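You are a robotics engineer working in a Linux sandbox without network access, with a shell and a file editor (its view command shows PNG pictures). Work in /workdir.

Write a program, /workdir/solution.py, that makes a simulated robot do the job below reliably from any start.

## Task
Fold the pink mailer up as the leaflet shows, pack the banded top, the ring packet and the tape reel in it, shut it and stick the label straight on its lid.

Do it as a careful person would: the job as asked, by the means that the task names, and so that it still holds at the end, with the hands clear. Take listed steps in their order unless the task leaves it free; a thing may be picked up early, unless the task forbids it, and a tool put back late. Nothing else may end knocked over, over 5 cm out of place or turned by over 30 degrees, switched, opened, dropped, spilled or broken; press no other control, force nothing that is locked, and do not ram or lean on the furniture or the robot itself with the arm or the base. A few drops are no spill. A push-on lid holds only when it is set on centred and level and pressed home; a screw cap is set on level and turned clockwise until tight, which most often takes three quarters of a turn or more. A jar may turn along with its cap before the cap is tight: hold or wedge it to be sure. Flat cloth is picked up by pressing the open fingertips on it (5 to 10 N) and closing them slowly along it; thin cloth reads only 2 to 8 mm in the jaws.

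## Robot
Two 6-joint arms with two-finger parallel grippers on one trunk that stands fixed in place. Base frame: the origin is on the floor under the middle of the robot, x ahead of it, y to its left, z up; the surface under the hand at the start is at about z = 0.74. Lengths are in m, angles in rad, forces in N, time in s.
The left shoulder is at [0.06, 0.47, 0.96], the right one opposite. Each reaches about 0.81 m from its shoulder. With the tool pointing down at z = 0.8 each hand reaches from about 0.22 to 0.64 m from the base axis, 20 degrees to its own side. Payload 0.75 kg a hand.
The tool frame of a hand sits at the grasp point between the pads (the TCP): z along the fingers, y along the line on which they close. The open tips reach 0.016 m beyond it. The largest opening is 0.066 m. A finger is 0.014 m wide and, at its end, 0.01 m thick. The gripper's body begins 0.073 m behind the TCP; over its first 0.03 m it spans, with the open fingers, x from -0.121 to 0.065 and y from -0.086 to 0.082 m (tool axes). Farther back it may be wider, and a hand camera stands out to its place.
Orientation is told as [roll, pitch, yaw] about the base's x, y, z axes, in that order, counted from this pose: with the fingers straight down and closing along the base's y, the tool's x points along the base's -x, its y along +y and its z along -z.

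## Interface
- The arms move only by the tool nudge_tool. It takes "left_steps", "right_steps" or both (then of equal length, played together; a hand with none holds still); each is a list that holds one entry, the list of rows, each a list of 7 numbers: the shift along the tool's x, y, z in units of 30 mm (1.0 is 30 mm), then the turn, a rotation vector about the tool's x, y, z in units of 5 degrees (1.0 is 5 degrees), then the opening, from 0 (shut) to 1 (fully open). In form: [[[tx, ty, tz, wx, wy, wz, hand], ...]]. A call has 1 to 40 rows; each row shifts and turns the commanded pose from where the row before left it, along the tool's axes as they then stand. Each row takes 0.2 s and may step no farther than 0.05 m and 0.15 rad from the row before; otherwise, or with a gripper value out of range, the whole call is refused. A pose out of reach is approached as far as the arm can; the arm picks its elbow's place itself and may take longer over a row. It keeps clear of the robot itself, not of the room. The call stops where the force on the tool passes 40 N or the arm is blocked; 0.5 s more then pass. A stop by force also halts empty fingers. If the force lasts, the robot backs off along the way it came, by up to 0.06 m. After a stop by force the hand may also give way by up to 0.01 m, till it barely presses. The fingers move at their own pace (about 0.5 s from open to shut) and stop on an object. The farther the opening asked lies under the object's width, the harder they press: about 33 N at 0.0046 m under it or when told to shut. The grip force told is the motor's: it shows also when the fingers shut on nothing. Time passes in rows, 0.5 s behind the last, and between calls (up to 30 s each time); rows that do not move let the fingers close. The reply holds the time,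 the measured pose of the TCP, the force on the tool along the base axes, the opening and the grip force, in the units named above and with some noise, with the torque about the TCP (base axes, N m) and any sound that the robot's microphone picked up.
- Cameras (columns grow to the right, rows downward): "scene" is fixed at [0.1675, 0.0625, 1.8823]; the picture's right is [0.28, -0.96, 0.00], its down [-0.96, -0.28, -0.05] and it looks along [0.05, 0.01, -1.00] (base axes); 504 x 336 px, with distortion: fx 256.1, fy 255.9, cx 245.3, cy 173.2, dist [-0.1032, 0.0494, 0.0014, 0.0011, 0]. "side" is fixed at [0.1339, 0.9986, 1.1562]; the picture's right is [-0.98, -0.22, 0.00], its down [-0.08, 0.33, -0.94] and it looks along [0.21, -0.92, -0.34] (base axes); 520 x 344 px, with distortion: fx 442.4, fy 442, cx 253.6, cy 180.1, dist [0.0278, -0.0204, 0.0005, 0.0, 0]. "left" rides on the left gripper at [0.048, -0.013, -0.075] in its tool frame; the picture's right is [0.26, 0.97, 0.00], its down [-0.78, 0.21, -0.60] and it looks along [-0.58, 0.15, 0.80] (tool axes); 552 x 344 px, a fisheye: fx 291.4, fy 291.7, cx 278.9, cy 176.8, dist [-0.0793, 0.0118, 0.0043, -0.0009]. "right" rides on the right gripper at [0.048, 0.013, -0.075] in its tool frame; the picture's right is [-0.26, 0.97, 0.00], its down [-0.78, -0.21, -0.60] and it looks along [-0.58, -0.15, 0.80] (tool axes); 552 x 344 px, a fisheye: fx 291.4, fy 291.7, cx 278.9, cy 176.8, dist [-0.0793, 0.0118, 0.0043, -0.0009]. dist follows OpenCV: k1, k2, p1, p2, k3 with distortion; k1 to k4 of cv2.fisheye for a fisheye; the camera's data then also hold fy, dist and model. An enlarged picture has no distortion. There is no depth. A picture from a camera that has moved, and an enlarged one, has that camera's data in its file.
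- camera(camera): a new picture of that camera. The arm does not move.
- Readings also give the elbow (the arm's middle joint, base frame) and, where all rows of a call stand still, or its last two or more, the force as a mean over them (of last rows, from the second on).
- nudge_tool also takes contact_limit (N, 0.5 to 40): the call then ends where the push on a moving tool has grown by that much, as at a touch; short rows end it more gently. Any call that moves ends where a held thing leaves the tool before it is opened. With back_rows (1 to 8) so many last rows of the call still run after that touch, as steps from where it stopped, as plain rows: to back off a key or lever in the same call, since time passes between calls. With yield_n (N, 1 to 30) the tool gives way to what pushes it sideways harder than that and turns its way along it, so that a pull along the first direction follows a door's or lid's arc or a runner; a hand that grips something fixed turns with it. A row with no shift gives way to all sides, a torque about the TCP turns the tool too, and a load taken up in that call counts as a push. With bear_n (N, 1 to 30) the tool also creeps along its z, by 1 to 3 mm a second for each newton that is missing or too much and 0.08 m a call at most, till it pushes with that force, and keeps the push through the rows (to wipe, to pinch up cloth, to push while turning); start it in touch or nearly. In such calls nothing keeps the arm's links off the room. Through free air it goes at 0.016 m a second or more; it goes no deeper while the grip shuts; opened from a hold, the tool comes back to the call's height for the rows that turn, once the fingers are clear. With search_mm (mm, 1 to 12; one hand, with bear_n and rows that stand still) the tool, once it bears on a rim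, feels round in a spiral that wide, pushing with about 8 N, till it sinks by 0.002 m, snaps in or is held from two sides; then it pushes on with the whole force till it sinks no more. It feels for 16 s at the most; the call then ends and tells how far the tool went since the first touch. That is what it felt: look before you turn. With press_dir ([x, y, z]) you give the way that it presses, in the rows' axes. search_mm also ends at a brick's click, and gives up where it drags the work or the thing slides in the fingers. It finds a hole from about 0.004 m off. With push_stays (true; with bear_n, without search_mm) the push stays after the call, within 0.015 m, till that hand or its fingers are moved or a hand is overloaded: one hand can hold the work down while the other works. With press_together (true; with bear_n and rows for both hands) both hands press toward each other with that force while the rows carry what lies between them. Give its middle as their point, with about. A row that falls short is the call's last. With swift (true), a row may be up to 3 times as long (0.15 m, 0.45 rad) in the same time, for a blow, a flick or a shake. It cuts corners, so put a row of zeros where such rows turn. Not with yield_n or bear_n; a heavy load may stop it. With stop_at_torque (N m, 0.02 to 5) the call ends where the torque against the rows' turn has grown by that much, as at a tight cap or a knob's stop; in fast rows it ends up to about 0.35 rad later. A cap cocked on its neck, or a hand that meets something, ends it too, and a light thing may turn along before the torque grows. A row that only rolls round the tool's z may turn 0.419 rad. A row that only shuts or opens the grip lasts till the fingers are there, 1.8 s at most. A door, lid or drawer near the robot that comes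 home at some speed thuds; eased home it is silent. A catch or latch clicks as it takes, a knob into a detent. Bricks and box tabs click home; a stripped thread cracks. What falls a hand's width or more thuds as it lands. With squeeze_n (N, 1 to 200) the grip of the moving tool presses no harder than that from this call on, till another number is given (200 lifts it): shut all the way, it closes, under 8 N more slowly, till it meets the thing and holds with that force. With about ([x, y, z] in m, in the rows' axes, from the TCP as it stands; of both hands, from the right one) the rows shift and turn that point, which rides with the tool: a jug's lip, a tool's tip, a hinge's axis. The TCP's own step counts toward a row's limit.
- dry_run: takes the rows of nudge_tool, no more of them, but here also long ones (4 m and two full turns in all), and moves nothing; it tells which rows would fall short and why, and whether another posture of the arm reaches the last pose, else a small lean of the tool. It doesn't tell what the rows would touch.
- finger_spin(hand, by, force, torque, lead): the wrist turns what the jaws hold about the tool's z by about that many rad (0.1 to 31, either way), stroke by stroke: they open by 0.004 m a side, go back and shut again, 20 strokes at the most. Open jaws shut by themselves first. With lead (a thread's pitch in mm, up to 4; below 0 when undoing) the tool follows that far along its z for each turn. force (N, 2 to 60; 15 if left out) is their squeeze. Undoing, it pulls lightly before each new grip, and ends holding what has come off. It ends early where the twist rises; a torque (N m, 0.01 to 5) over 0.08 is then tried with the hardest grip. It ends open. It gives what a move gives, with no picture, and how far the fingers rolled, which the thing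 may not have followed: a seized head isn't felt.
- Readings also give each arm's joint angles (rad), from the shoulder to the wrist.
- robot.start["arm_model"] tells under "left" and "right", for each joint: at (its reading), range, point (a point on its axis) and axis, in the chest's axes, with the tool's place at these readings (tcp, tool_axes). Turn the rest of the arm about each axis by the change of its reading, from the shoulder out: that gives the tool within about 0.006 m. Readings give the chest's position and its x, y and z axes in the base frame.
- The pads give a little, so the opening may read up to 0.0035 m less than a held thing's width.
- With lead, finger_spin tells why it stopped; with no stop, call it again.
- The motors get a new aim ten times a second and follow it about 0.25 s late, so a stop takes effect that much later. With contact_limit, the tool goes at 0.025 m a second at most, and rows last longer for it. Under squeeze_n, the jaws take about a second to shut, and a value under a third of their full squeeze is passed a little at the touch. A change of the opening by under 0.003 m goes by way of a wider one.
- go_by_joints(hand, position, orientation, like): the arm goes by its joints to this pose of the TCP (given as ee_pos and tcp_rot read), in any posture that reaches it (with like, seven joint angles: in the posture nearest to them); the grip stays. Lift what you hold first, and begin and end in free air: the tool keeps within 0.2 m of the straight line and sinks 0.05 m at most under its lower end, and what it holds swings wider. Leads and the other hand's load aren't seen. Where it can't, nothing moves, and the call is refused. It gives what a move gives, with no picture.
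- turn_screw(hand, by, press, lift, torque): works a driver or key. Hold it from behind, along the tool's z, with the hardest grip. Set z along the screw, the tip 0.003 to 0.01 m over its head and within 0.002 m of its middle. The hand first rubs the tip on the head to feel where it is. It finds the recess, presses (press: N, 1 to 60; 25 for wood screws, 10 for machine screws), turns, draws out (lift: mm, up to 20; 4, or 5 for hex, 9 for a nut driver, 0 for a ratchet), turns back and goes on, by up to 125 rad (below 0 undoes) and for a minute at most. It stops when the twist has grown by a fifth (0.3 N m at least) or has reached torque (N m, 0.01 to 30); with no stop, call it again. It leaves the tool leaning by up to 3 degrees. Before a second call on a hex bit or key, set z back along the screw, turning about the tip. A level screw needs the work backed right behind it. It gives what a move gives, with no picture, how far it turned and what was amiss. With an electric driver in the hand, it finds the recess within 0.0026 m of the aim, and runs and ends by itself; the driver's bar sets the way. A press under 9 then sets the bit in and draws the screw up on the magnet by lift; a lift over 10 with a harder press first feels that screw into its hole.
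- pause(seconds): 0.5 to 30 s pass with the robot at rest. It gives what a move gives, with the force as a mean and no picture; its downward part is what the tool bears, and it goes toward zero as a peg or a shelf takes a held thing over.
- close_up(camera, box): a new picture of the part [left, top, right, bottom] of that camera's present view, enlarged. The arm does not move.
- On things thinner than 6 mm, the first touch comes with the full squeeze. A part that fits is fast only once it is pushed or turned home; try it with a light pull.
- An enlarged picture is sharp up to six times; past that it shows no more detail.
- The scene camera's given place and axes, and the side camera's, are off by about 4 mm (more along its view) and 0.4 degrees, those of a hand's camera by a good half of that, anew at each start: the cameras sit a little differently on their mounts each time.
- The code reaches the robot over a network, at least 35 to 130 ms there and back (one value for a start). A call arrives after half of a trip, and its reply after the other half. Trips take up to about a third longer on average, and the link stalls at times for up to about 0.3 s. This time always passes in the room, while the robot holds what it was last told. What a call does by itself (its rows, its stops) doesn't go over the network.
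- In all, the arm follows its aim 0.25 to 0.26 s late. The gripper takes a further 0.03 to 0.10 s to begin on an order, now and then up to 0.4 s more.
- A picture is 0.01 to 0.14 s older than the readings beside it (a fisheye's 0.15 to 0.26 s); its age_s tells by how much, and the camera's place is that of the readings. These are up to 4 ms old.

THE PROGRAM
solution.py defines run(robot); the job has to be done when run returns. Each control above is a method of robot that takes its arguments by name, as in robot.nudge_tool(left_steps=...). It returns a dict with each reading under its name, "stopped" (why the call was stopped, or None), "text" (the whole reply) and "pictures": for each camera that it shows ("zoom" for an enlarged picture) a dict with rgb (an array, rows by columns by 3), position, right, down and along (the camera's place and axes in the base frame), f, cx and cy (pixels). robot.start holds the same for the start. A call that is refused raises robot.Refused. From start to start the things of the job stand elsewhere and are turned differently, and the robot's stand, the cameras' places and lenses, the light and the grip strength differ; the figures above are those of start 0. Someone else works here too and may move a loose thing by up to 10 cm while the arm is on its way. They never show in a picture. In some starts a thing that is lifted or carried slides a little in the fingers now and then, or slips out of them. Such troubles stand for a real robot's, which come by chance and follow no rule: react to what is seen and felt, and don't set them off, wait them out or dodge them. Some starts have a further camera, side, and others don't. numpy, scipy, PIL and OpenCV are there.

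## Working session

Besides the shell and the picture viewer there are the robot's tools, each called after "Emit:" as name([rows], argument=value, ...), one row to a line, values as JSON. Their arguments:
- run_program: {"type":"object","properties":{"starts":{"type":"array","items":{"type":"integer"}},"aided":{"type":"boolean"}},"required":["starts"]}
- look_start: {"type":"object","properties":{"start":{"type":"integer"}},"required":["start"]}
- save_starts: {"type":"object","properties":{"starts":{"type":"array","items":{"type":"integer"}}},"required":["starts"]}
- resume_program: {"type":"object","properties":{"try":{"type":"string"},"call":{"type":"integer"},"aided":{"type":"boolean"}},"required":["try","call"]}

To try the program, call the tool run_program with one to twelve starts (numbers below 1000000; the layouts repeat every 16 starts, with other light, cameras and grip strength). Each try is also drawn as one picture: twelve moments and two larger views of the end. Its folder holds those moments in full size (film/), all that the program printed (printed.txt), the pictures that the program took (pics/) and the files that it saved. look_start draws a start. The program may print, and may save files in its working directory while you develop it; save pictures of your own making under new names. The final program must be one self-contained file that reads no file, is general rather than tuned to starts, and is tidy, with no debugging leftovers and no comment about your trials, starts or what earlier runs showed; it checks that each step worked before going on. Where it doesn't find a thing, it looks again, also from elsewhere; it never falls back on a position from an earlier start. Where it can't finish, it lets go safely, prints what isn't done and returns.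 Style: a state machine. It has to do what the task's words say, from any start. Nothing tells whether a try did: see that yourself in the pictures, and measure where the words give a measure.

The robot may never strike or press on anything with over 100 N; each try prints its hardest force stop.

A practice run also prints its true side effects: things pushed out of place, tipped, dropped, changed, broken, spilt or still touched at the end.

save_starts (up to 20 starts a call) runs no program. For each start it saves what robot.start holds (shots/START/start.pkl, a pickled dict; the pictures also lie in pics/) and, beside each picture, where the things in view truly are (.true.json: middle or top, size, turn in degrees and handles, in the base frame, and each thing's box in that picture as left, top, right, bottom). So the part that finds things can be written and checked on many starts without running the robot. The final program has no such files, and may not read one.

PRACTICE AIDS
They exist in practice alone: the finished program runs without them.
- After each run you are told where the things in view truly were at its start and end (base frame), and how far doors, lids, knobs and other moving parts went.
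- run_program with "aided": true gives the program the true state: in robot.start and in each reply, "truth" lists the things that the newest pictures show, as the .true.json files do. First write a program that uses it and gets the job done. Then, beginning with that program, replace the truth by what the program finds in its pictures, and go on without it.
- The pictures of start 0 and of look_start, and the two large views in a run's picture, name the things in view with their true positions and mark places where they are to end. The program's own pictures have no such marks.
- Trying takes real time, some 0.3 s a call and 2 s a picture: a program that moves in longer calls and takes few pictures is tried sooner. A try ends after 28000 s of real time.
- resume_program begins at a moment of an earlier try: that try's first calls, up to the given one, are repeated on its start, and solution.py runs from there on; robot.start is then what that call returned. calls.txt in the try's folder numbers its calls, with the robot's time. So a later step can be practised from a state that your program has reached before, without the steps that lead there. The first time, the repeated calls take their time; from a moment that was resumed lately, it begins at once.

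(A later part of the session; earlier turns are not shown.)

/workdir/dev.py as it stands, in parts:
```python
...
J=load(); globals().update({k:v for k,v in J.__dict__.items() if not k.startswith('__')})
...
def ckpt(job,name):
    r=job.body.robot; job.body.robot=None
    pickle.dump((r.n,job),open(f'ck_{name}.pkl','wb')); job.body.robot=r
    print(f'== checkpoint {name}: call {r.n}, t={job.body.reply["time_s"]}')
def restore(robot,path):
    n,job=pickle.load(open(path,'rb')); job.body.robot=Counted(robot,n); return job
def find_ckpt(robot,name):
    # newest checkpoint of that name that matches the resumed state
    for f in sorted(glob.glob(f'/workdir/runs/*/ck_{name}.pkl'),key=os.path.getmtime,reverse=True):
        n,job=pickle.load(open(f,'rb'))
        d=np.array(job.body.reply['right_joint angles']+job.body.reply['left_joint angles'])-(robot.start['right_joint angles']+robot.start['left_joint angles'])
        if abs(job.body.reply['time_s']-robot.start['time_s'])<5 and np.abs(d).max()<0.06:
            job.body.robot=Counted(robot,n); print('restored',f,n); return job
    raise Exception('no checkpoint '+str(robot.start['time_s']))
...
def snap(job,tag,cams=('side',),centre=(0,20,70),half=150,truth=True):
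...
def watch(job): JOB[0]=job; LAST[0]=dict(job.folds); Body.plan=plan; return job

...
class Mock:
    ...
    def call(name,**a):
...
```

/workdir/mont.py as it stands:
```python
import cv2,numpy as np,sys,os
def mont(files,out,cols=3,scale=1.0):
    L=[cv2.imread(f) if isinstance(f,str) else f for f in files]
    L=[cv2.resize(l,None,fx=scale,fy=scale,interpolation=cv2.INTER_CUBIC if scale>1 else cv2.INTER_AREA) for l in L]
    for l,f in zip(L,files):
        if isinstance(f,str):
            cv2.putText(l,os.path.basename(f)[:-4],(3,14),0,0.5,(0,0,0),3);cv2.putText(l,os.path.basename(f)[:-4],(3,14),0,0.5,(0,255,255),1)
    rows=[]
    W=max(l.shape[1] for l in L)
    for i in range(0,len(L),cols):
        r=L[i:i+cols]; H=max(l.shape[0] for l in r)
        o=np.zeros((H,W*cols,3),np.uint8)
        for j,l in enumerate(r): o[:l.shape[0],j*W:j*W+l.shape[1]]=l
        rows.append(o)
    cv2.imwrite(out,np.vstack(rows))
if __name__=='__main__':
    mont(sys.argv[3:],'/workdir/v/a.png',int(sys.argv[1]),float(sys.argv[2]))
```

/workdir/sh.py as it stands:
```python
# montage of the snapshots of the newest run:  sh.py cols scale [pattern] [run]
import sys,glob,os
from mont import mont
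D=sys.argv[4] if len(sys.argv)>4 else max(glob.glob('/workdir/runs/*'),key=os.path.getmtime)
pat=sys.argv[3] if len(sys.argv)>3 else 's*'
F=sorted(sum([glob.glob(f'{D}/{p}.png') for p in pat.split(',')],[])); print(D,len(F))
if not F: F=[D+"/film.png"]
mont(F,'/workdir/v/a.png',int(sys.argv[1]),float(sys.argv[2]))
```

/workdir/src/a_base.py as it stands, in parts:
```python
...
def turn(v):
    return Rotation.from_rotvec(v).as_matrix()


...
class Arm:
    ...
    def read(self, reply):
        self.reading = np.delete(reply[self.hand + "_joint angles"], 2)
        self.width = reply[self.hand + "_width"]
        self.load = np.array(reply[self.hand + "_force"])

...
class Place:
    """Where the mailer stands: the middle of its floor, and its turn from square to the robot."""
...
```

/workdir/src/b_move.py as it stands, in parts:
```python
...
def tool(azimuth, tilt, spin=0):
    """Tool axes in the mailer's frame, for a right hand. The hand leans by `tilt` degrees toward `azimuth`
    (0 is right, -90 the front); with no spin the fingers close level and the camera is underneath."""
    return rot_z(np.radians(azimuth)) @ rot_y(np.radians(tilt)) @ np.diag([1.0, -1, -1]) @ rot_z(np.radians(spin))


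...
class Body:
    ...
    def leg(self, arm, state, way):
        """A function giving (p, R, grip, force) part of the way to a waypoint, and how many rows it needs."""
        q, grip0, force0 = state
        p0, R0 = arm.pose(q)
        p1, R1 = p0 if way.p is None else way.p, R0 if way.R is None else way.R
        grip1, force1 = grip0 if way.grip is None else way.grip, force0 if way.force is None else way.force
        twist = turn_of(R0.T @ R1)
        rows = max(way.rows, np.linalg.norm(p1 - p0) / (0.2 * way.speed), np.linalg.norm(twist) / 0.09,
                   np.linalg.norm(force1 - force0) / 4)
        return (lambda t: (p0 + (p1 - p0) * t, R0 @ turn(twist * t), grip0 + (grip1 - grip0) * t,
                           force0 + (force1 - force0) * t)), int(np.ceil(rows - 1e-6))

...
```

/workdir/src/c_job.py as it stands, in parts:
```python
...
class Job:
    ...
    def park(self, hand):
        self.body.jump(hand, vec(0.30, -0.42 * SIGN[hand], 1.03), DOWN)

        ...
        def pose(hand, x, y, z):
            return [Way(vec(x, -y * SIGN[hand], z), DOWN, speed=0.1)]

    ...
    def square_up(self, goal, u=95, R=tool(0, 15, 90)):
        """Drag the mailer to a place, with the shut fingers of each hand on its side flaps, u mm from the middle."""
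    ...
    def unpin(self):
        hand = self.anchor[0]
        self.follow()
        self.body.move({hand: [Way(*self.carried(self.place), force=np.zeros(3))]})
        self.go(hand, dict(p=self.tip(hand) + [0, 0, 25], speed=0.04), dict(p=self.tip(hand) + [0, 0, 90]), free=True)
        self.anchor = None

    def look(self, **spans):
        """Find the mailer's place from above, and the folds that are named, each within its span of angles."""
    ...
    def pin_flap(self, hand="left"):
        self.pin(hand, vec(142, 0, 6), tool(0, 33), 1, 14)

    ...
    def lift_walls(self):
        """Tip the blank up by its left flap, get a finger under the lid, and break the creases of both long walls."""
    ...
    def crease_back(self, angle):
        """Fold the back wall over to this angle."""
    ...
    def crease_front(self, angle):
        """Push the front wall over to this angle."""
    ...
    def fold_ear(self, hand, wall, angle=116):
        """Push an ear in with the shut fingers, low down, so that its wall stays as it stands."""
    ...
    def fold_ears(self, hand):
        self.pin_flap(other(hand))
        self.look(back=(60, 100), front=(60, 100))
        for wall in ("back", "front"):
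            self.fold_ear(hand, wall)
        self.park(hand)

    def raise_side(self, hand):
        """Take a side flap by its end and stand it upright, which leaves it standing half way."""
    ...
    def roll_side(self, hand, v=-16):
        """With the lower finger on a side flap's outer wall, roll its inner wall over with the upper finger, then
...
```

View /workdir/runs/049_start5/film.png

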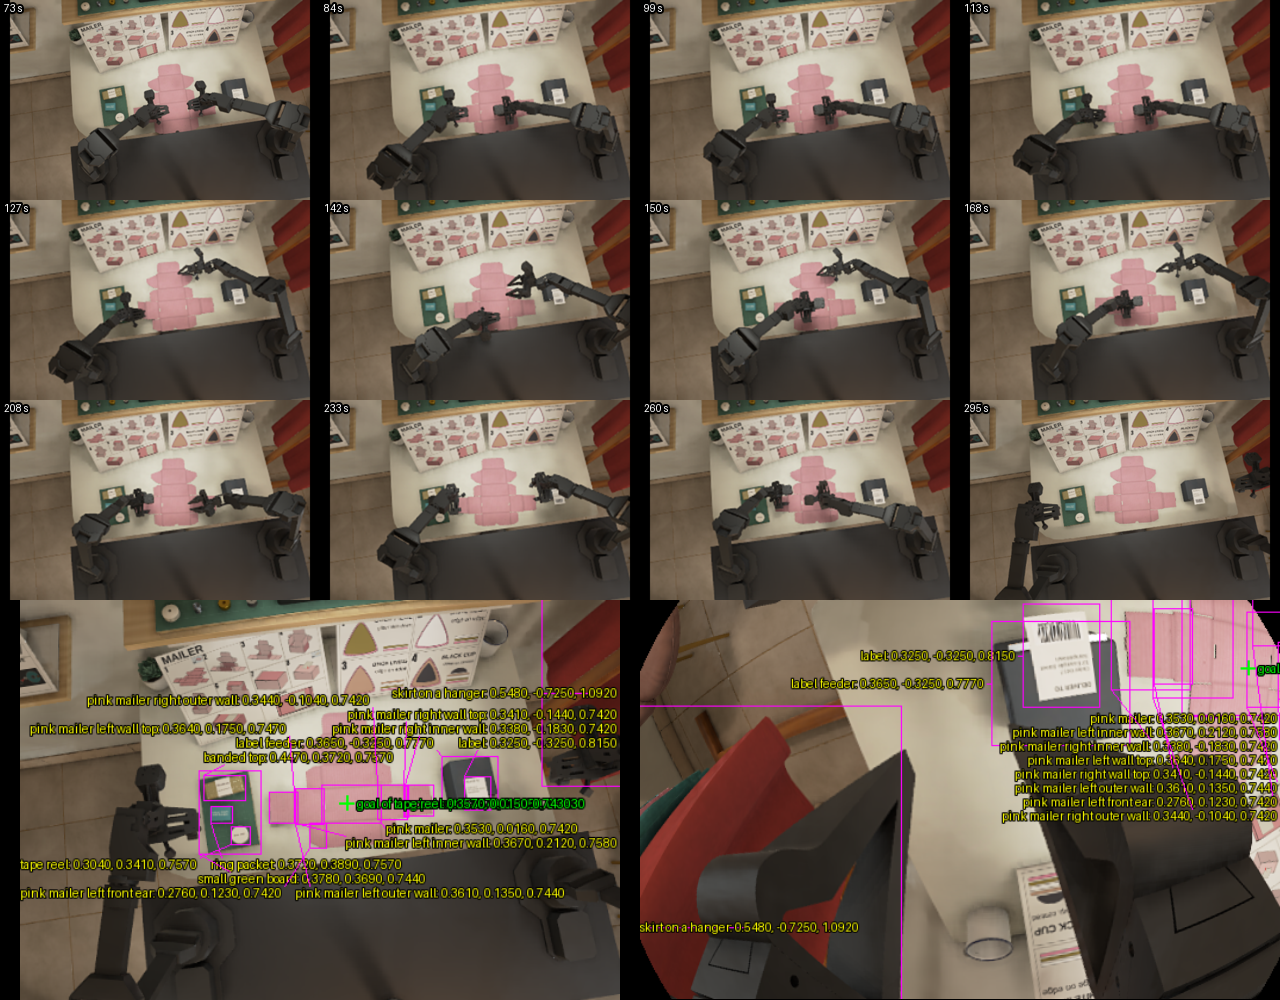

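```bash
cd /workdir; paste <(sed -n '53,78p' runs/048_start5/calls.txt) <(sed -n '53,78p' runs/049_start5/calls.txt); sed -n '8,20p' runs/048_start5/log.txt; grep -n "" runs/047_start5/log.txt | tail -12
```

```text
53 74.8 s go_by_joints	53 74.8 s go_by_joints
54 76.8 s go_by_joints	54 76.8 s go_by_joints
55 78.4 s nudge_tool	55 78.4 s nudge_tool
56 79.1 s nudge_tool	56 79.1 s nudge_tool
57 80.1 s nudge_tool	57 79.9 s nudge_tool
58 80.8 s nudge_tool	58 80.6 s nudge_tool
59 82.8 s nudge_tool	59 82.6 s nudge_tool
60 82.9 s close_up	60 82.7 s close_up
61 84.7 s go_by_joints	61 84.4 s go_by_joints
62 86.5 s nudge_tool	62 86.2 s nudge_tool
63 90.7 s nudge_tool	63 90.5 s nudge_tool
64 91.7 s nudge_tool	64 91.4 s nudge_tool
65 92.6 s nudge_tool	65 92.4 s nudge_tool
66 93.4 s nudge_tool	66 93.1 s nudge_tool
67 94.1 s nudge_tool	67 93.9 s nudge_tool
68 94.9 s nudge_tool	68 94.6 s nudge_tool
69 99.3 s nudge_tool	69 98.8 s nudge_tool
70 101.9 s nudge_tool	70 101.4 s nudge_tool
71 102.0 s camera	71 101.5 s camera
72 102.1 s close_up	72 101.6 s close_up
73 103.0 s nudge_tool	73 102.6 s nudge_tool
74 105.4 s nudge_tool	74 105.0 s nudge_tool
75 108.5 s nudge_tool	75 112.5 s nudge_tool
76 108.5 s close_up	76 112.6 s close_up
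77 110.0 s nudge_tool	77 114.0 s nudge_tool
78 112.3 s nudge_tool	78 116.4 s nudge_tool
61 go_by_joints t=84.7 l p[289 244 852] F[1 0 3] w0.4 r p[283  19 760] F[-3 -5 17] w0.0
62 nudge_tool t=86.5 l p[284 250 769] F[ 1 -2  4] w52.9 r p[283  19 760] F[-3 -4 17] w0.0
63 nudge_tool t=90.7 l p[281 234 775] F[-1  0 -6] w52.9 r p[283  19 760] F[-2 -4 17] w0.0
64 nudge_tool t=91.7 l p[284 255 785] F[ 4 -3 -5] w52.9 r p[283  19 760] F[-3 -5 17] w0.0
65 nudge_tool t=92.6 l p[283 252 768] F[-3  3  3] w52.9 r p[283  19 760] F[-2 -5 18] w0.0
66 nudge_tool t=93.4 l p[284 250 768] F[ 0  0 -2] w52.9 r p[283  19 760] F[-4 -4 18] w0.0
67 nudge_tool t=94.1 l p[284 250 768] F[ 0 -1 -5] w52.9 r p[283  19 760] F[-2 -4 18] w0.0
68 nudge_tool t=94.9 l p[285 251 769] F[ 5 -4 -5] w52.9 r p[283  19 760] F[-3 -5 18] w0.0
69 nudge_tool t=99.3 l p[287 243 773] F[ 0  8 -5] w53.9 r p[283  19 760] F[-3 -5 19] w0.0
70 nudge_tool t=101.9 l p[286 256 783] F[ 1 -2  3] w52.6 r p[283  19 760] F[-2 -4 17] w0.0
73 nudge_tool t=103.0 l p[284 245 768] F[ 0 -2  3] w52.6 r p[283  19 760] F[-2 -4 17] w0.0
74 nudge_tool t=105.4 l p[280 200 819] F[ 2  0 -5] w53.0 r p[284  19 760] F[-3 -3 18] w0.0
75 nudge_tool t=108.5 l p[280 216 806] F[ 3 -3  1] w2.4 r p[283  20 760] F[-1  0 16] w0.0
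4:56 nudge_tool t=80.4 l p[ 292  428 1044] F[ 5 -1  1] w0.4 r p[282  19 760] F[-3 -4 17] w0.0
5:58 go_by_joints t=82.3 l p[288 243 853] F[ 0 -1  4] w0.4 r p[282  19 760] F[-3 -3 17] w0.0
6:59 nudge_tool t=84.1 l p[283 249 770] F[ 1 -1  3] w52.6 r p[282  19 760] F[-2 -3 18] w0.0
7:60 nudge_tool t=84.9 l p[282 251 767] F[-2  1  2] w52.6 r p[282  19 760] F[-2 -3 17] w0.0
8:61 nudge_tool t=85.8 l p[282 252 767] F[ 3 -3 -4] w52.6 r p[282  19 760] F[-2 -3 18] w0.0
9:62 nudge_tool t=86.5 l p[283 251 768] F[ 0  0 -4] w52.6 r p[282  19 760] F[-2 -3 17] w0.0
10:63 nudge_tool t=90.7 l p[281 235 775] F[-1  2 -5] w52.6 r p[282  19 760] F[-2 -2 17] w0.0
11:64 nudge_tool t=91.7 l p[284 255 785] F[ 4 -4 -6] w52.6 r p[282  19 760] F[-1 -2 17] w0.0
12:65 nudge_tool t=92.7 l p[283 251 768] F[-3  3  3] w52.6 r p[282  19 760] F[-2 -3 18] w0.0
13:66 nudge_tool t=96.9 l p[284 242 773] F[ 1  6 -4] w54.4 r p[282  19 760] F[-2 -3 18] w0.0
14:67 nudge_tool t=99.6 l p[288 224 806] F[-10  26  16] w56.1 r p[283  18 760] F[-2 -6 21] w0.0
15:68 nudge_tool t=100.5 l p[289 225 807] F[-4  4  1] w34.3 r p[285  16 761] F[-1 -1  1] w0.0
```

Emit:
resume_program(try="048_start5", call=154, aided=true)

```text
start 5: the program crashed; ended at 294 s after 0 calls; force stops 1, the hardest at 40 N; side effects: none; picture: runs/050_start5/film.png
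truly, at the start (base frame, m): pink mailer middle [0.334, 0.048, 0.741], turned -101.0 degrees; banded top middle [0.447, 0.372, 0.757], turned -83.0 degrees; pink mailer inside top [0.338, 0.047, 0.743], turned -101.0 degrees; ring packet middle [0.372, 0.389, 0.757], turned -95.0 degrees; tape reel middle [0.304, 0.341, 0.757], turned -87.0 degrees; label middle [0.325, -0.325, 0.815], turned -90.0 degrees; small green board middle [0.378, 0.369, 0.744], turned -87.0 degrees; pink mailer left inner wall middle [0.373, 0.243, 0.741], turned to 0.0 degrees (shut 90.0, open 0.0); pink mailer left wall top middle [0.365, 0.205, 0.741], turned to 0.0 degrees (shut 90.0, open 0.0); pink mailer right outer wall middle [0.31, -0.07, 0.741], turned to -0.0 degrees (shut 90.0, open 0.0); pink mailer right front ear middle [0.232, -0.035, 0.741], turned to -0.0 degrees (shut 90.0, open 0.0); pink mailer right wall top middle [0.302, -0.109, 0.741], turned to 0.0 degrees (shut 90.0, open 0.0); pink mailer front wall middle [0.25, 0.065, 0.741], turned to -0.0 degrees (shut 90.0, open 0.0); pink mailer left outer wall middle [0.357, 0.166, 0.741], turned to -0.0 degrees (shut 90.0, open 0.0); pink mailer right back ear middle [0.396, -0.068, 0.741], turned to 0.0 degrees (shut 90.0, open 0.0); pink mailer right inner wall middle [0.295, -0.147, 0.741], turned to 0.0 degrees (shut 90.0, open 0.0)
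truly, at the end (base frame, m): pink mailer middle [0.353, 0.016, 0.742], turned -94.0 degrees; banded top middle [0.447, 0.372, 0.757], turned -83.0 degrees; pink mailer inside top [0.357, 0.015, 0.743], turned -94.0 degrees; ring packet middle [0.372, 0.389, 0.757], turned -95.0 degrees; tape reel middle [0.304, 0.341, 0.757], turned -87.0 degrees; label middle [0.325, -0.325, 0.815], turned -90.0 degrees; label feeder middle [0.365, -0.325, 0.777], turned -90.0 degrees; small green board middle [0.378, 0.369, 0.744], turned -87.0 degrees; pink mailer left inner wall middle [0.367, 0.212, 0.758], turned to 10.2 degrees (shut 90.0, open 0.0); pink mailer right inner wall middle [0.338, -0.183, 0.742], turned to 0.1 degrees (shut 90.0, open 0.0); pink mailer left wall top middle [0.364, 0.175, 0.747], turned to 2.3 degrees (shut 90.0, open 0.0); skirt on a hanger middle [0.548, -0.725, 1.092], turned -178.0 degrees; pink mailer right wall top middle [0.341, -0.144, 0.742], turned to 0.0 degrees (shut 90.0, open 0.0); pink mailer left outer wall middle [0.361, 0.135, 0.744], turned to 4.0 degrees (shut 90.0, open 0.0); pink mailer left front ear middle [0.276, 0.123, 0.742], turned to 0.0 degrees (shut 90.0, open 0.0); pink mailer right outer wall middle [0.344, -0.104, 0.742], turned to -0.0 degrees (shut 90.0, open 0.0)
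truly, parts that move: pink mailer left inner wall turns from 90 (shut) to 0 (open) degrees: 0 at the start, 0 to 34.2 on the way, 10.2 at the end; pink mailer left wall top turns from 90 (shut) to 0 (open) degrees: 0 at the start, -3.4 to 15.1 on the way, 2.3 at the end; pink mailer right outer wall turns from 90 (shut) to 0 (open) degrees: -0 at the start, -0.1 to 2.2 on the way, -0 at the end; pink mailer right front ear turns from 90 (shut) to 0 (open) degrees: -0 at the start, -0 to 2.5 on the way, 1.1 at the end; pink mailer right wall top turns from 90 (shut) to 0 (open) degrees: 0 at the start, -0.1 to 0.5 on the way, 0 at the end; pink mailer front wall turns from 90 (shut) to 0 (open) degrees: -0 at the start, -0 to 0.6 on the way, 0 at the end; pink mailer left outer wall turns from 90 (shut) to 0 (open) degrees: -0 at the start, -0.1 to 20.2 on the way, 4 at the end; pink mailer right back ear turns from 90 (shut) to 0 (open) degrees: 0 at the start, 0 to 1.4 on the way, 1.1 at the end
Traceback (most recent call last):
  File "solution.py", line 4, in run
    job=watch(find_ckpt(robot,'walls'))
              ~~~~~~~~~^^^^^^^^^^^^^^^
  File "/workdir/dev.py", line 37, in find_ckpt
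    raise Exception('no checkpoint '+str(robot.start['time_s']))
Exception: no checkpoint 294.2
```

```bash
cd /workdir; cp solution.py s_ears.py; cat > solution.py <<'E'
import sys; sys.path.insert(0,'/workdir')
from dev import *
def run(robot):
    job=restore(robot,'/workdir/runs/021_start5/ck_square.pkl')
    for a in job.arms.values(): a.read(robot.start)
    snap(job,'a',('side','left','scene'),centre=(-180,-22,50),half=70)
E
```

```text
(no output)
```

Emit:
resume_program(try="048_start5", call=74, aided=true)

```text
start 5: the program ran to its end; ended at 105 s after 4 calls; force stops 0; side effects: order box is still touched; order box left inner is still touched; picture: runs/051_start5/film.png
truly, at the start (base frame, m): pink mailer middle [0.334, 0.048, 0.741], turned -101.0 degrees; banded top middle [0.447, 0.372, 0.757], turned -83.0 degrees; pink mailer inside top [0.338, 0.047, 0.743], turned -101.0 degrees; ring packet middle [0.372, 0.389, 0.757], turned -95.0 degrees; tape reel middle [0.304, 0.341, 0.757], turned -87.0 degrees; label middle [0.325, -0.325, 0.815], turned -90.0 degrees; small green board middle [0.378, 0.369, 0.744], turned -87.0 degrees; pink mailer left inner wall middle [0.373, 0.243, 0.741], turned to 0.0 degrees (shut 90.0, open 0.0); pink mailer left wall top middle [0.365, 0.205, 0.741], turned to 0.0 degrees (shut 90.0, open 0.0); pink mailer right outer wall middle [0.31, -0.07, 0.741], turned to -0.0 degrees (shut 90.0, open 0.0); pink mailer right front ear middle [0.232, -0.035, 0.741], turned to -0.0 degrees (shut 90.0, open 0.0); pink mailer right wall top middle [0.302, -0.109, 0.741], turned to 0.0 degrees (shut 90.0, open 0.0); pink mailer front wall middle [0.25, 0.065, 0.741], turned to -0.0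 degrees (shut 90.0, open 0.0); pink mailer left outer wall middle [0.357, 0.166, 0.741], turned to -0.0 degrees (shut 90.0, open 0.0); pink mailer right back ear middle [0.396, -0.068, 0.741], turned to 0.0 degrees (shut 90.0, open 0.0); pink mailer right inner wall middle [0.295, -0.147, 0.741], turned to 0.0 degrees (shut 90.0, open 0.0)
truly, at the end (base frame, m): pink mailer middle [0.302, 0.029, 0.741], turned -91.0 degrees; banded top middle [0.447, 0.372, 0.757], turned -83.0 degrees; pink mailer inside top [0.306, 0.028, 0.743], turned -91.0 degrees; ring packet middle [0.372, 0.389, 0.757], turned -95.0 degrees; tape reel middle [0.304, 0.341, 0.757], turned -87.0 degrees; label middle [0.325, -0.325, 0.815], turned -90.0 degrees; pink mailer left inner wall middle [0.306, 0.209, 0.788], turned to 32.1 degrees (shut 90.0, open 0.0); pink mailer left wall top middle [0.305, 0.187, 0.756], turned to 15.2 degrees (shut 90.0, open 0.0); pink mailer front wall middle [0.217, 0.03, 0.742], turned to 0.1 degrees (shut 90.0, open 0.0); pink mailer left outer wall middle [0.304, 0.148, 0.748], turned to 10.6 degrees (shut 90.0, open 0.0); pink mailer back wall middle [0.388, 0.027, 0.741], turned to -0.0 degrees (shut 90.0, open 0.0); pink mailer right outer wall middle [0.3, -0.091, 0.742], turned to 0.1 degrees (shut 90.0, open 0.0); pink mailer right front ear middle [0.216, -0.071, 0.742], turned to 0.0 degrees (shut 90.0, open 0.0); pink mailer left front ear middle [0.22, 0.132, 0.742], turned to 0.1 degrees (shut 90.0, open 0.0); pink mailer right back ear middle [0.384, -0.075, 0.742], turned to 0.0 degrees (shut 90.0, open 0.0); pink mailer left back ear middle [0.388, 0.128, 0.742], turned to 0.1 degrees (shut 90.0, open 0.0)
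truly, parts that move: pink mailer left inner wall turns from 90 (shut) to 0 (open) degrees: 0 at the start, 0 to 32.1 on the way, 32.1 at the end; pink mailer left wall top turns from 90 (shut) to 0 (open) degrees: 0 at the start, -0.4 to 15.2 on the way, 15.2 at the end; pink mailer right outer wall turns from 90 (shut) to 0 (open) degrees: -0 at the start, -0 to 0.1 on the way, 0.1 at the end; pink mailer right front ear turns from 90 (shut) to 0 (open) degrees: -0 at the start, -0 to -0 on the way, 0 at the end; pink mailer right wall top turns from 90 (shut) to 0 (open) degrees: 0 at the start, 0 to 0.1 on the way, 0.1 at the end; pink mailer front wall turns from 90 (shut) to 0 (open) degrees: -0 at the start, -0 to 0.1 on the way, 0.1 at the end; pink mailer left outer wall turns from 90 (shut) to 0 (open) degrees: -0 at the start, -0 to 10.6 on the way, 10.6 at the end; pink mailer right back ear turns from 90 (shut) to 0 (open) degrees: 0 at the start, 0 to 0 on the way, 0 at the end
[56] 01 a: L[-167 -16 66] e[-74 -7 26] F[-2 0 -3] w53 R[ -1 -14 6] e[-97 -14 -34] F[ 5 -3 18] w0  LIW=32 LOW=11 LWT=15 | box [-8 -3  1] yaw 0.1 tilt 0
```

```bash
cd /workdir; python sh.py 2 1.0 's0*'
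```

```text
/workdir/runs/051_start5 3
```

View /workdir/v/a.png

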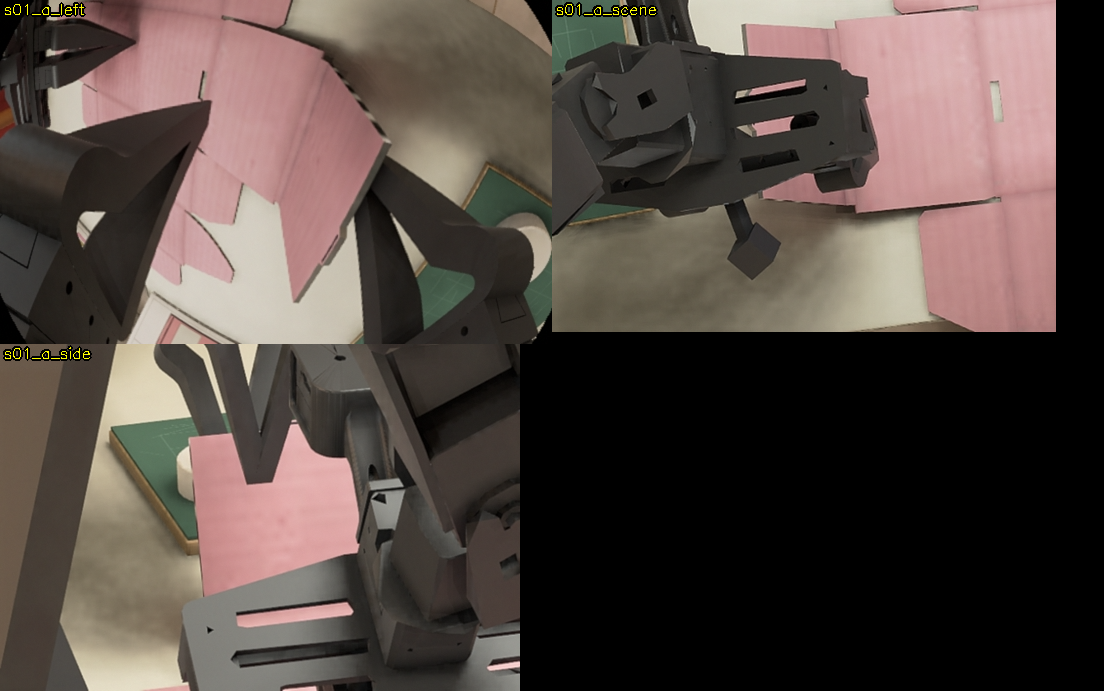

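```bash
cd /workdir; cat > solution.py <<'E'
import sys; sys.path.insert(0,'/workdir')
from dev import *
def run(robot):
    job=restore(robot,'/workdir/runs/021_start5/ck_square.pkl')
    for a in job.arms.values(): a.read(robot.start)
    R=job.arms['left'].pose()[1]
    d=job.place.R@vec(-21.6,0,-14.6)@R/5/30
    rows=[[*d,0,0,0,g] for g in np.linspace(0.8,0.12,6)[1:]]
    print(np.round(rows,3))
    r=job.body.call('nudge_tool',left_steps=[rows]); print(r['text'][:200]); 
    snap(job,'a',('left',))
    r=job.body.call('nudge_tool',left_steps=[[[0,0,0,0,0,0,g] for g in (0.08,0.04,0)]])
    snap(job,'b',('left',))
E
```

```text
(no output)
```

Emit:
resume_program(try="048_start5", call=74, aided=true)

```text
start 5: the program ran to its end; ended at 113 s after 4 calls; force stops 0; side effects: order box is still touched; order box left inner is still touched; picture: runs/052_start5/film.png
truly, at the start (base frame, m): pink mailer middle [0.334, 0.048, 0.741], turned -101.0 degrees; banded top middle [0.447, 0.372, 0.757], turned -83.0 degrees; pink mailer inside top [0.338, 0.047, 0.743], turned -101.0 degrees; ring packet middle [0.372, 0.389, 0.757], turned -95.0 degrees; tape reel middle [0.304, 0.341, 0.757], turned -87.0 degrees; label middle [0.325, -0.325, 0.815], turned -90.0 degrees; small green board middle [0.378, 0.369, 0.744], turned -87.0 degrees; pink mailer left inner wall middle [0.373, 0.243, 0.741], turned to 0.0 degrees (shut 90.0, open 0.0); pink mailer left wall top middle [0.365, 0.205, 0.741], turned to 0.0 degrees (shut 90.0, open 0.0); pink mailer right outer wall middle [0.31, -0.07, 0.741], turned to -0.0 degrees (shut 90.0, open 0.0); pink mailer right front ear middle [0.232, -0.035, 0.741], turned to -0.0 degrees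 (shut 90.0, open 0.0); pink mailer right wall top middle [0.302, -0.109, 0.741], turned to 0.0 degrees (shut 90.0, open 0.0); pink mailer front wall middle [0.25, 0.065, 0.741], turned to -0.0 degrees (shut 90.0, open 0.0); pink mailer left outer wall middle [0.357, 0.166, 0.741], turned to -0.0 degrees (shut 90.0, open 0.0); pink mailer right back ear middle [0.396, -0.068, 0.741], turned to 0.0 degrees (shut 90.0, open 0.0); pink mailer right inner wall middle [0.295, -0.147, 0.741], turned to 0.0 degrees (shut 90.0, open 0.0)
truly, at the end (base frame, m): pink mailer middle [0.302, 0.029, 0.741], turned -91.0 degrees; banded top middle [0.447, 0.372, 0.757], turned -83.0 degrees; pink mailer inside top [0.306, 0.029, 0.743], turned -91.0 degrees; ring packet middle [0.372, 0.389, 0.757], turned -95.0 degrees; tape reel middle [0.304, 0.341, 0.757], turned -87.0 degrees; label middle [0.325, -0.325, 0.815], turned -90.0 degrees; pink mailer left inner wall middle [0.305, 0.207, 0.796], turned to 29.7 degrees (shut 90.0, open 0.0); pink mailer left wall top middle [0.305, 0.185, 0.764], turned to 12.4 degrees (shut 90.0, open 0.0); pink mailer front wall middle [0.217, 0.031, 0.742], turned to 0.1 degrees (shut 90.0, open 0.0); pink mailer left outer wall middle [0.304, 0.147, 0.752], turned to 16.3 degrees (shut 90.0, open 0.0); pink mailer back wall middle [0.388, 0.027, 0.741], turned to -0.0 degrees (shut 90.0, open 0.0); pink mailer right outer wall middle [0.3, -0.091, 0.742], turned to 0.1 degrees (shut 90.0, open 0.0); pink mailer right front ear middle [0.216, -0.071, 0.742], turned to 0.0 degrees (shut 90.0, open 0.0); pink mailer left front ear middle [0.22, 0.132, 0.742], turned to 0.1 degrees (shut 90.0, open 0.0); pink mailer right back ear middle [0.384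, -0.074, 0.742], turned to 0.0 degrees (shut 90.0, open 0.0); pink mailer right wall top middle [0.299, -0.131, 0.742], turned to 0.1 degrees (shut 90.0, open 0.0)
truly, parts that move: pink mailer left inner wall turns from 90 (shut) to 0 (open) degrees: 0 at the start, 0 to 32 on the way, 29.7 at the end; pink mailer left wall top turns from 90 (shut) to 0 (open) degrees: 0 at the start, 0 to 15.1 on the way, 12.4 at the end; pink mailer right outer wall turns from 90 (shut) to 0 (open) degrees: -0 at the start, -0 to 0.1 on the way, 0.1 at the end; pink mailer right front ear turns from 90 (shut) to 0 (open) degrees: -0 at the start, -0 to -0 on the way, 0 at the end; pink mailer right wall top turns from 90 (shut) to 0 (open) degrees: 0 at the start, 0 to 0.1 on the way, 0.1 at the end; pink mailer front wall turns from 90 (shut) to 0 (open) degrees: -0 at the start, -0 to 0.1 on the way, 0.1 at the end; pink mailer left outer wall turns from 90 (shut) to 0 (open) degrees: -0 at the start, -0 to 17.3 on the way, 16.3 at the end; pink mailer right back ear turns from 90 (shut) to 0 (open) degrees: 0 at the start, 0 to 0 on the way, 0 at the end
[[0.002 0.173 0.02  0.    0.    0.    0.664]
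 [0.002 0.173 0.02  0.    0.    0.    0.528]
 [0.002 0.173 0.02  0.    0.    0.    0.392]
 [0.002 0.173 0.02  0.    0.    0.    0.256]
 [0.002 0.173 0.02  0.    0.    0.    0.12 ]]
time_s: 106.5
left_ee_pos: [0.2849, 0.2163, 0.8124]
left_tcp_rot: [-0.49, 0.009, -0.119]
left_force: [1.5, -0.6, 2.5]
left_moment: [0.02, 0.06, -0.1]
left_width: 0.0087
left_grip_force: 0.1
left_joint
[54] 01 a: L[-183 -11 60] e[-90 -1 20] F[1 2 2] w9 R[ -1 -14 6] e[-97 -14 -34] F[ 5 -3 19] w0  LIW=27 LOW=17 LWT=12 | box [-8 -3  1] yaw 0.1 tilt 0
[56] 02 b: L[-184 -12 59] e[-91 -2 19] F[2 2 2] w4 R[ -1 -15 6] e[-97 -15 -34] F[ 4 -3 17] w0  LIW=30 LOW=16 LWT=12 | box [-8 -3  1] yaw 0.1 tilt 0
```

```bash
cd /workdir; python sh.py 2 1.0 's0*'
```

```text
/workdir/runs/052_start5 2
```

View /workdir/v/a.png

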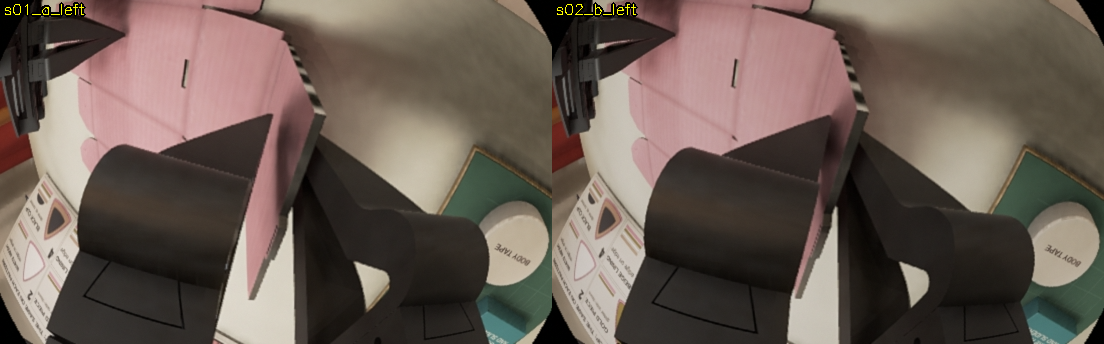

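```bash
cd /workdir; python - <<'E'
s=open('/workdir/src/b_move.py').read()
s=s.replace('''        return (lambda t: (p0 + (p1 - p0) * t, R0 @ turn(twist * t), grip0 + (grip1 - grip0) * t,
                           force0 + (force1 - force0) * t)), int(np.ceil(rows - 1e-6))''','''        notches = max(1, int(abs(grip1 - grip0) / 0.065))
        return (lambda t: (p0 + (p1 - p0) * t, R0 @ turn(twist * t),
                           grip1 + (grip0 - grip1) * np.floor((1 - t) * notches + 0.49) / notches,
                           force0 + (force1 - force0) * t)), int(np.ceil(rows - 1e-6))''')
open('/workdir/src/b_move.py','w').write(s)
E
cat > solution.py <<'E'
import sys; sys.path.insert(0,'/workdir')
from dev import *
def run(robot):
    job=restore(robot,'/workdir/runs/021_start5/ck_square.pkl')
    for a in job.arms.values(): a.read(robot.start)
    R=job.arms['left'].pose()[1]
    d=job.place.R@vec(-21.6,0,-14.6)@R/5/30
    rows=[[*d,0,0,0,g] for g in np.linspace(0.8,0.12,6)[1:]]
    def go(rows):
        r=job.body.call('nudge_tool',left_steps=[rows]); print(r['time_s'],r['left_width'],r['left_grip_force'],r['left_force'])
    go(rows)
    go([[0,0,0,0,0,0,0]])
    go([[0,0,0,0,0,0,0]]*3)
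    go([[0,0,-0.1,0,0,0,0]]*2)
    go([[0,0,0,0,0,0,0.2]])
    go([[0,0,0,0,0,0,0]])
    snap(job,'b',('left',))
E
```

```text
(no output)
```

Emit:
resume_program(try="048_start5", call=74)

```text
start 5: the program ran to its end; ended at 112 s after 7 calls; force stops 0; side effects: order box is still touched; order box left inner is still touched; picture: runs/053_start5/film.png
truly, at the start (base frame, m): pink mailer middle [0.334, 0.048, 0.741], turned -101.0 degrees; banded top middle [0.447, 0.372, 0.757], turned -83.0 degrees; pink mailer inside top [0.338, 0.047, 0.743], turned -101.0 degrees; ring packet middle [0.372, 0.389, 0.757], turned -95.0 degrees; tape reel middle [0.304, 0.341, 0.757], turned -87.0 degrees; label middle [0.325, -0.325, 0.815], turned -90.0 degrees; small green board middle [0.378, 0.369, 0.744], turned -87.0 degrees; pink mailer left inner wall middle [0.373, 0.243, 0.741], turned to 0.0 degrees (shut 90.0, open 0.0); pink mailer left wall top middle [0.365, 0.205, 0.741], turned to 0.0 degrees (shut 90.0, open 0.0); pink mailer right outer wall middle [0.31, -0.07, 0.741], turned to -0.0 degrees (shut 90.0, open 0.0); pink mailer right front ear middle [0.232, -0.035, 0.741], turned to -0.0 degrees (shut 90.0, open 0.0); pink mailer right wall top middle [0.302, -0.109, 0.741], turned to 0.0 degrees (shut 90.0, open 0.0); pink mailer front wall middle [0.25, 0.065, 0.741], turned to -0.0 degrees (shut 90.0, open 0.0); pink mailer left outer wall middle [0.357, 0.166, 0.741], turned to -0.0 degrees (shut 90.0, open 0.0); pink mailer right back ear middle [0.396, -0.068, 0.741], turned to 0.0 degrees (shut 90.0, open 0.0); pink mailer right inner wall middle [0.295, -0.147, 0.741], turned to 0.0 degrees (shut 90.0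, open 0.0)
truly, at the end (base frame, m): pink mailer middle [0.301, 0.032, 0.741], turned -91.0 degrees; banded top middle [0.447, 0.372, 0.757], turned -83.0 degrees; pink mailer inside top [0.305, 0.032, 0.743], turned -91.0 degrees; ring packet middle [0.372, 0.389, 0.757], turned -95.0 degrees; tape reel middle [0.304, 0.341, 0.757], turned -87.0 degrees; label middle [0.325, -0.325, 0.815], turned -90.0 degrees; pink mailer left inner wall middle [0.304, 0.209, 0.795], turned to 32.8 degrees (shut 90.0, open 0.0); pink mailer left wall top middle [0.304, 0.189, 0.762], turned to 13.9 degrees (shut 90.0, open 0.0); pink mailer front wall middle [0.216, 0.033, 0.742], turned to 0.1 degrees (shut 90.0, open 0.0); pink mailer left outer wall middle [0.303, 0.15, 0.751], turned to 14.7 degrees (shut 90.0, open 0.0); pink mailer back wall middle [0.387, 0.03, 0.742], turned to 0.0 degrees (shut 90.0, open 0.0); pink mailer right outer wall middle [0.3, -0.088, 0.742], turned to 0.3 degrees (shut 90.0, open 0.0); pink mailer right front ear middle [0.216, -0.069, 0.742], turned to 0.0 degrees (shut 90.0, open 0.0); pink mailer left front ear middle [0.219, 0.134, 0.742], turned to 0.1 degrees (shut 90.0, open 0.0); pink mailer right back ear middle [0.384, -0.071, 0.742], turned to 0.0 degrees (shut 90.0, open 0.0); pink mailer right wall top middle [0.299, -0.128, 0.742], turned to 0.1 degrees (shut 90.0, open 0.0)
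truly, parts that move: pink mailer left inner wall turns from 90 (shut) to 0 (open) degrees: 0 at the start, 0 to 32.8 on the way, 32.8 at the end; pink mailer left wall top turns from 90 (shut) to 0 (open) degrees: 0 at the start, 0 to 15.1 on the way, 13.9 at the end; pink mailer right outer wall turns from 90 (shut) to 0 (open) degrees: -0 at the start, -0 to 0.3 on the way, 0.3 at the end; pink mailer right front ear turns from 90 (shut) to 0 (open) degrees: -0 at the start, -0 to -0 on the way, 0 at the end; pink mailer right wall top turns from 90 (shut) to 0 (open) degrees: 0 at the start, 0 to 0.1 on the way, 0.1 at the end; pink mailer front wall turns from 90 (shut) to 0 (open) degrees: -0 at the start, -0 to 0.1 on the way, 0.1 at the end; pink mailer left outer wall turns from 90 (shut) to 0 (open) degrees: -0 at the start, -0 to 16.4 on the way, 14.7 at the end; pink mailer right back ear turns from 90 (shut) to 0 (open) degrees: 0 at the start, 0 to 0 on the way, 0 at the end
106.5 0.007 0.1 [1.6, -0.7, 2.4]
107.5 0.0022 25.8 [2.1, -2.6, 1.6]
108.6 0.0022 26.0 [1.9, -4.0, 1.7]
109.6 0.0022 25.9 [5.0, -9.9, -7.5]
110.5 0.0135 0.5 [2.5, -2.4, -3.5]
111.5 0.0023 26.2 [4.5, -3.8, 0.4]
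[59] 01 b: L[-186 -13 61] e[-92 -3 21] F[4 5 0] w2 R[ -3 -15 6] e[-99 -15 -34] F[ 0 -2 16] w0
```

```bash
cd /workdir; cat > stages.py <<'E'
from dev import *
def lifted(job):
    job.lift_walls()
def back(job):
    job.pin_flap(); job.look(back=(0,55))
    job.crease_back(150)
    job.unpin(); job.park('left'); job.park('right')
    job.look(back=(0,100),front=(0,45))
def walls(job):
    job.square_up(Place(0.415,job.place.x[1],0),200,tool(0,8,180))
    job.park('right'); job.pin_flap(); job.look(front=(0,45))
    job.crease_front(150); job.park('right')
    job.look(back=(60,100),front=(0,100))
def ears(job):
    for wall in ('back','front'): job.fold_ear('right',wall)
    job.park('right'); job.unpin(); job.park('left')
    snap(job,'rears',('side','scene'))
    job.fold_ears('left')
    snap(job,'lears',('side','scene'))
def raised(job):
    job.raise_side('left')
    snap(job,'raised',('side','scene'))
def left(job):
    job.roll_side('left')
    job.park('left')
    snap(job,'end',('side','scene'))
def play(robot,first,*names,quiet=0):
    job=watch(find_ckpt(robot,first))
    for i,n in enumerate(names):
        J.snap=snap if i>=quiet else (lambda *a,**k:None)
        job.nocheck=i<quiet
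        globals()[n](job); ckpt(job,n)
    return job
E
cat > solution.py <<'E'
import sys; sys.path.insert(0,'/workdir')
from stages import *
def run(robot):
    play(robot,'square','lifted','back','walls','ears','raised','left',quiet=3)
E
```

```text
(no output)
```

Emit:
resume_program(try="021_start5", call=52, aided=true)

```text
start 5: the program crashed; ended at 224 s after 64 calls; force stops 1, the hardest at 40 N; side effects: order box right inner is still touched; order box left inner is still touched; picture: runs/054_start5/film.png
truly, at the start (base frame, m): pink mailer middle [0.334, 0.048, 0.741], turned -101.0 degrees; banded top middle [0.447, 0.372, 0.757], turned -83.0 degrees; pink mailer inside top [0.338, 0.047, 0.743], turned -101.0 degrees; ring packet middle [0.372, 0.389, 0.757], turned -95.0 degrees; tape reel middle [0.304, 0.341, 0.757], turned -87.0 degrees; label middle [0.325, -0.325, 0.815], turned -90.0 degrees; small green board middle [0.378, 0.369, 0.744], turned -87.0 degrees; pink mailer left inner wall middle [0.373, 0.243, 0.741], turned to 0.0 degrees (shut 90.0, open 0.0); pink mailer left wall top middle [0.365, 0.205, 0.741], turned to 0.0 degrees (shut 90.0, open 0.0); pink mailer right outer wall middle [0.31, -0.07, 0.741], turned to -0.0 degrees (shut 90.0, open 0.0); pink mailer right front ear middle [0.232, -0.035, 0.741], turned to -0.0 degrees (shut 90.0, open 0.0); pink mailer right wall top middle [0.302, -0.109, 0.741], turned to 0.0 degrees (shut 90.0, open 0.0); pink mailer front wall middle [0.25, 0.065, 0.741], turned to -0.0 degrees (shut 90.0, open 0.0); pink mailer left outer wall middle [0.357, 0.166, 0.741], turned to -0.0 degrees (shut 90.0, open 0.0); pink mailer right back ear middle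 [0.396, -0.068, 0.741], turned to 0.0 degrees (shut 90.0, open 0.0); pink mailer right inner wall middle [0.295, -0.147, 0.741], turned to 0.0 degrees (shut 90.0, open 0.0)
truly, at the end (base frame, m): pink mailer middle [0.358, 0.018, 0.742], turned -91.0 degrees; banded top middle [0.447, 0.372, 0.757], turned -83.0 degrees; pink mailer inside top [0.362, 0.018, 0.743], turned -91.0 degrees; ring packet middle [0.372, 0.389, 0.757], turned -95.0 degrees; tape reel middle [0.304, 0.341, 0.757], turned -87.0 degrees; label middle [0.325, -0.325, 0.815], turned -90.0 degrees; pink mailer left inner wall middle [0.363, 0.217, 0.741], turned to 2.9 degrees (shut 90.0, open 0.0); pink mailer right inner wall middle [0.353, -0.18, 0.741], turned to 0.2 degrees (shut 90.0, open 0.0); pink mailer left wall top middle [0.362, 0.178, 0.742], turned to -2.7 degrees (shut 90.0, open 0.0); pink mailer right wall top middle [0.354, -0.142, 0.742], turned to -0.2 degrees (shut 90.0, open 0.0); pink mailer left outer wall middle [0.361, 0.138, 0.742], turned to -0.4 degrees (shut 90.0, open 0.0); pink mailer right outer wall middle [0.355, -0.102, 0.742], turned to 0.2 degrees (shut 90.0, open 0.0); pink mailer right back ear middle [0.41, -0.085, 0.776], turned to -5.3 degrees (shut 90.0, open 0.0); pink mailer left back ear middle [0.415, 0.118, 0.777], turned to -5.3 degrees (shut 90.0, open 0.0); pink mailer left front ear middle [0.278, 0.122, 0.753], turned to 1.2 degrees (shut 90.0, open 0.0); pink mailer right front ear middle [0.273, -0.081, 0.752], turned to 1.1 degrees (shut 90.0, open 0.0)
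truly, parts that move: pink mailer left inner wall turns from 90 (shut) to 0 (open) degrees: 0 at the start, 0 to 34 on the way, 2.9 at the end; pink mailer left wall top turns from 90 (shut) to 0 (open) degrees: 0 at the start, -2.8 to 15.9 on the way, -2.7 at the end; pink mailer right outer wall turns from 90 (shut) to 0 (open) degrees: -0 at the start, -0.4 to 0.7 on the way, 0.2 at the end; pink mailer right front ear turns from 90 (shut) to 0 (open) degrees: -0 at the start, -0 to 1.8 on the way, 1.1 at the end; pink mailer right wall top turns from 90 (shut) to 0 (open) degrees: 0 at the start, -0.2 to 0.1 on the way, -0.2 at the end; pink mailer front wall turns from 90 (shut) to 0 (open) degrees: -0 at the start, -0 to 52.6 on the way, 17.3 at the end; pink mailer left outer wall turns from 90 (shut) to 0 (open) degrees: -0 at the start, -0.4 to 13 on the way, -0.4 at the end; pink mailer right back ear turns from 90 (shut) to 0 (open) degrees: 0 at the start, -16.2 to 0 on the way, -5.3 at the end
restored /workdir/runs/021_start5/ck_square.pkl 52
  look [ 2.1  1.8 -0.8] 302 {}
  edge -8.6 0.0
  edge 1.5 2.2
  [80] left hand out of reach, approached as far as the arm can: row 6 (row 6: the arm would meet the robot's body; short by 0.004 m and 0.017 rad)
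  look [ 5.1 -3.8  2.8] 234 {'back': '-0.4+-0.3', 'front': '59.6+-0.4', 'left top': '5.8+-23.1'}
== checkpoint lifted: call 96, t=160.7
  look [-1.7  0.1  0.1] 209 {'back': '29.2+-0.6'}
  look [-1.3 -0.6 -0.8] 242 {'back': '85.7+-0.1', 'front': '12.9+-2.2'}
== checkpoint back: call 111, t=215.0
  square [55.   0.   1.7]
  [116] STOP stopped in row 3 (right hand): the force on the tool passed its limit at 40 N (the readings are from after the stop); the commanded pose is now the measured one
Traceback (most recent call last):
  File "solution.py", line 4, in run
    play(robot,'square','lifted','back','walls','ears','raised','left',quiet=3)
    ~~~~^^^^^^^^^^^^^^^^^^^^^^^^^^^^^^^^^^^^^^^^^^^^^^^^^^^^^^^^^^^^^^^^^^^^^^^
  File "/workdir/stages.py", line 32, in play
    globals()[n](job); ckpt(job,n)
    ~~~~~~~~~~~~^^^^^
  File "/workdir/stages.py", line 10, in walls
    job.square_up(Place(0.415,job.place.x[1],0),200,tool(0,8,180))
    ~~~~~~~~~~~~~^^^^^^^^^^^^^^^^^^^^^^^^^^^^^^^^^^^^^^^^^^^^^^^^^
  File "/workdir/src/c_job.py", line 144, in square_up
    both(*[stand(2, Place(*x), speed=0.05) for x in np.linspace(start.x, end.x, 4)[1:]])
    ~~~~^^^^^^^^^^^^^^^^^^^^^^^^^^^^^^^^^^^^^^^^^^^^^^^^^^^^^^^^^^^^^^^^^^^^^^^^^^^^^^^^
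  File "/workdir/src/c_job.py", line 137, in both
    self.body.move({h: [s[h] for s in steps] for h in HANDS}, free)
    ~~~~~~~~~~~~~~^^^^^^^^^^^^^^^^^^^^^^^^^^^^^^^^^^^^^^^^^^^^^^^^^
  File "/workdir/src/b_move.py", line 144, in move
    raise Stopped(reply["stopped"])
job.Stopped: stopped in row 3 (right hand): the force on the tool passed its limit at 40 N (the readings are from after the stop); the commanded pose is now the measured one
```

```bash
cd /workdir; tail -7 runs/054_start5/log.txt; grep -n "^13[0-4]\|^12[7-9]" runs/048_start5/log.txt; ls runs/054_start5/film
```

```text
109 go_by_joints t=211.5 l p[ 289  429 1041] F[ 0  0 -5] w65.9 r p[ 422 -142  922] F[ 6  3 -4] w65.4
110 go_by_joints t=215.0 l p[ 290  429 1042] F[ 0 -2 -3] w65.9 r p[ 301 -416 1043] F[ 1  1 -4] w65.4
112 go_by_joints t=217.4 l p[358 229 846] F[-3  3  1] w65.9 r p[ 301 -416 1044] F[ 1  1 -3] w65.4
113 go_by_joints t=219.7 l p[359 229 846] F[-4  4  2] w65.9 r p[ 350 -186  850] F[-5 -4  2] w65.4
114 nudge_tool t=221.4 l p[358 226 767] F[2 0 3] w0.0 r p[ 350 -183  770] F[1 1 3] w0.0
115 nudge_tool t=222.8 l p[358 226 758] F[-3  3 15] w0.0 r p[ 351 -183  759] F[-3 -3 18] w0.0
116 nudge_tool t=223.9 l p[363 225 758] F[ 6 -5  2] w0.0 r p[ 354 -182  760] F[1 0 1] w0.0
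61:127 go_by_joints t=224.3 l p[361 233 845] F[-5  2  1] w66.2 r p[ 302 -416 1044] F[ 2  1 -3] w65.7
62:128 go_by_joints t=226.5 l p[362 233 845] F[-5  3  1] w66.2 r p[ 360 -182  850] F[-4 -5  1] w65.7
63:129 nudge_tool t=228.3 l p[362 227 764] F[ 1 -1  4] w0.1 r p[ 360 -181  768] F[1 1 3] w0.1
64:130 nudge_tool t=229.7 l p[362 228 758] F[ 0  0 16] w0.1 r p[ 359 -181  759] F[-5 -5 17] w0.1
65:131 nudge_tool t=231.5 l p[400 226 758] F[-13   6  22] w0.1 r p[ 407 -176  759] F[-10  -5  17] w0.1
66:132 nudge_tool t=233.2 l p[406 231 791] F[ 0  1 -5] w0.1 r p[ 412 -178  796] F[ 2  0 -5] w0.1
67:134 go_by_joints t=235.5 l p[407 231 792] F[ 0  1 -4] w0.1 r p[ 304 -414 1047] F[6 1 2] w0.1
00_73s.png
01_84s.png
02_89s.png
03_101s.png
04_113s.png
05_121s.png
06_135s.png
07_143s.png
08_162s.png
09_199s.png
10_212s.png
11_224s.png
```

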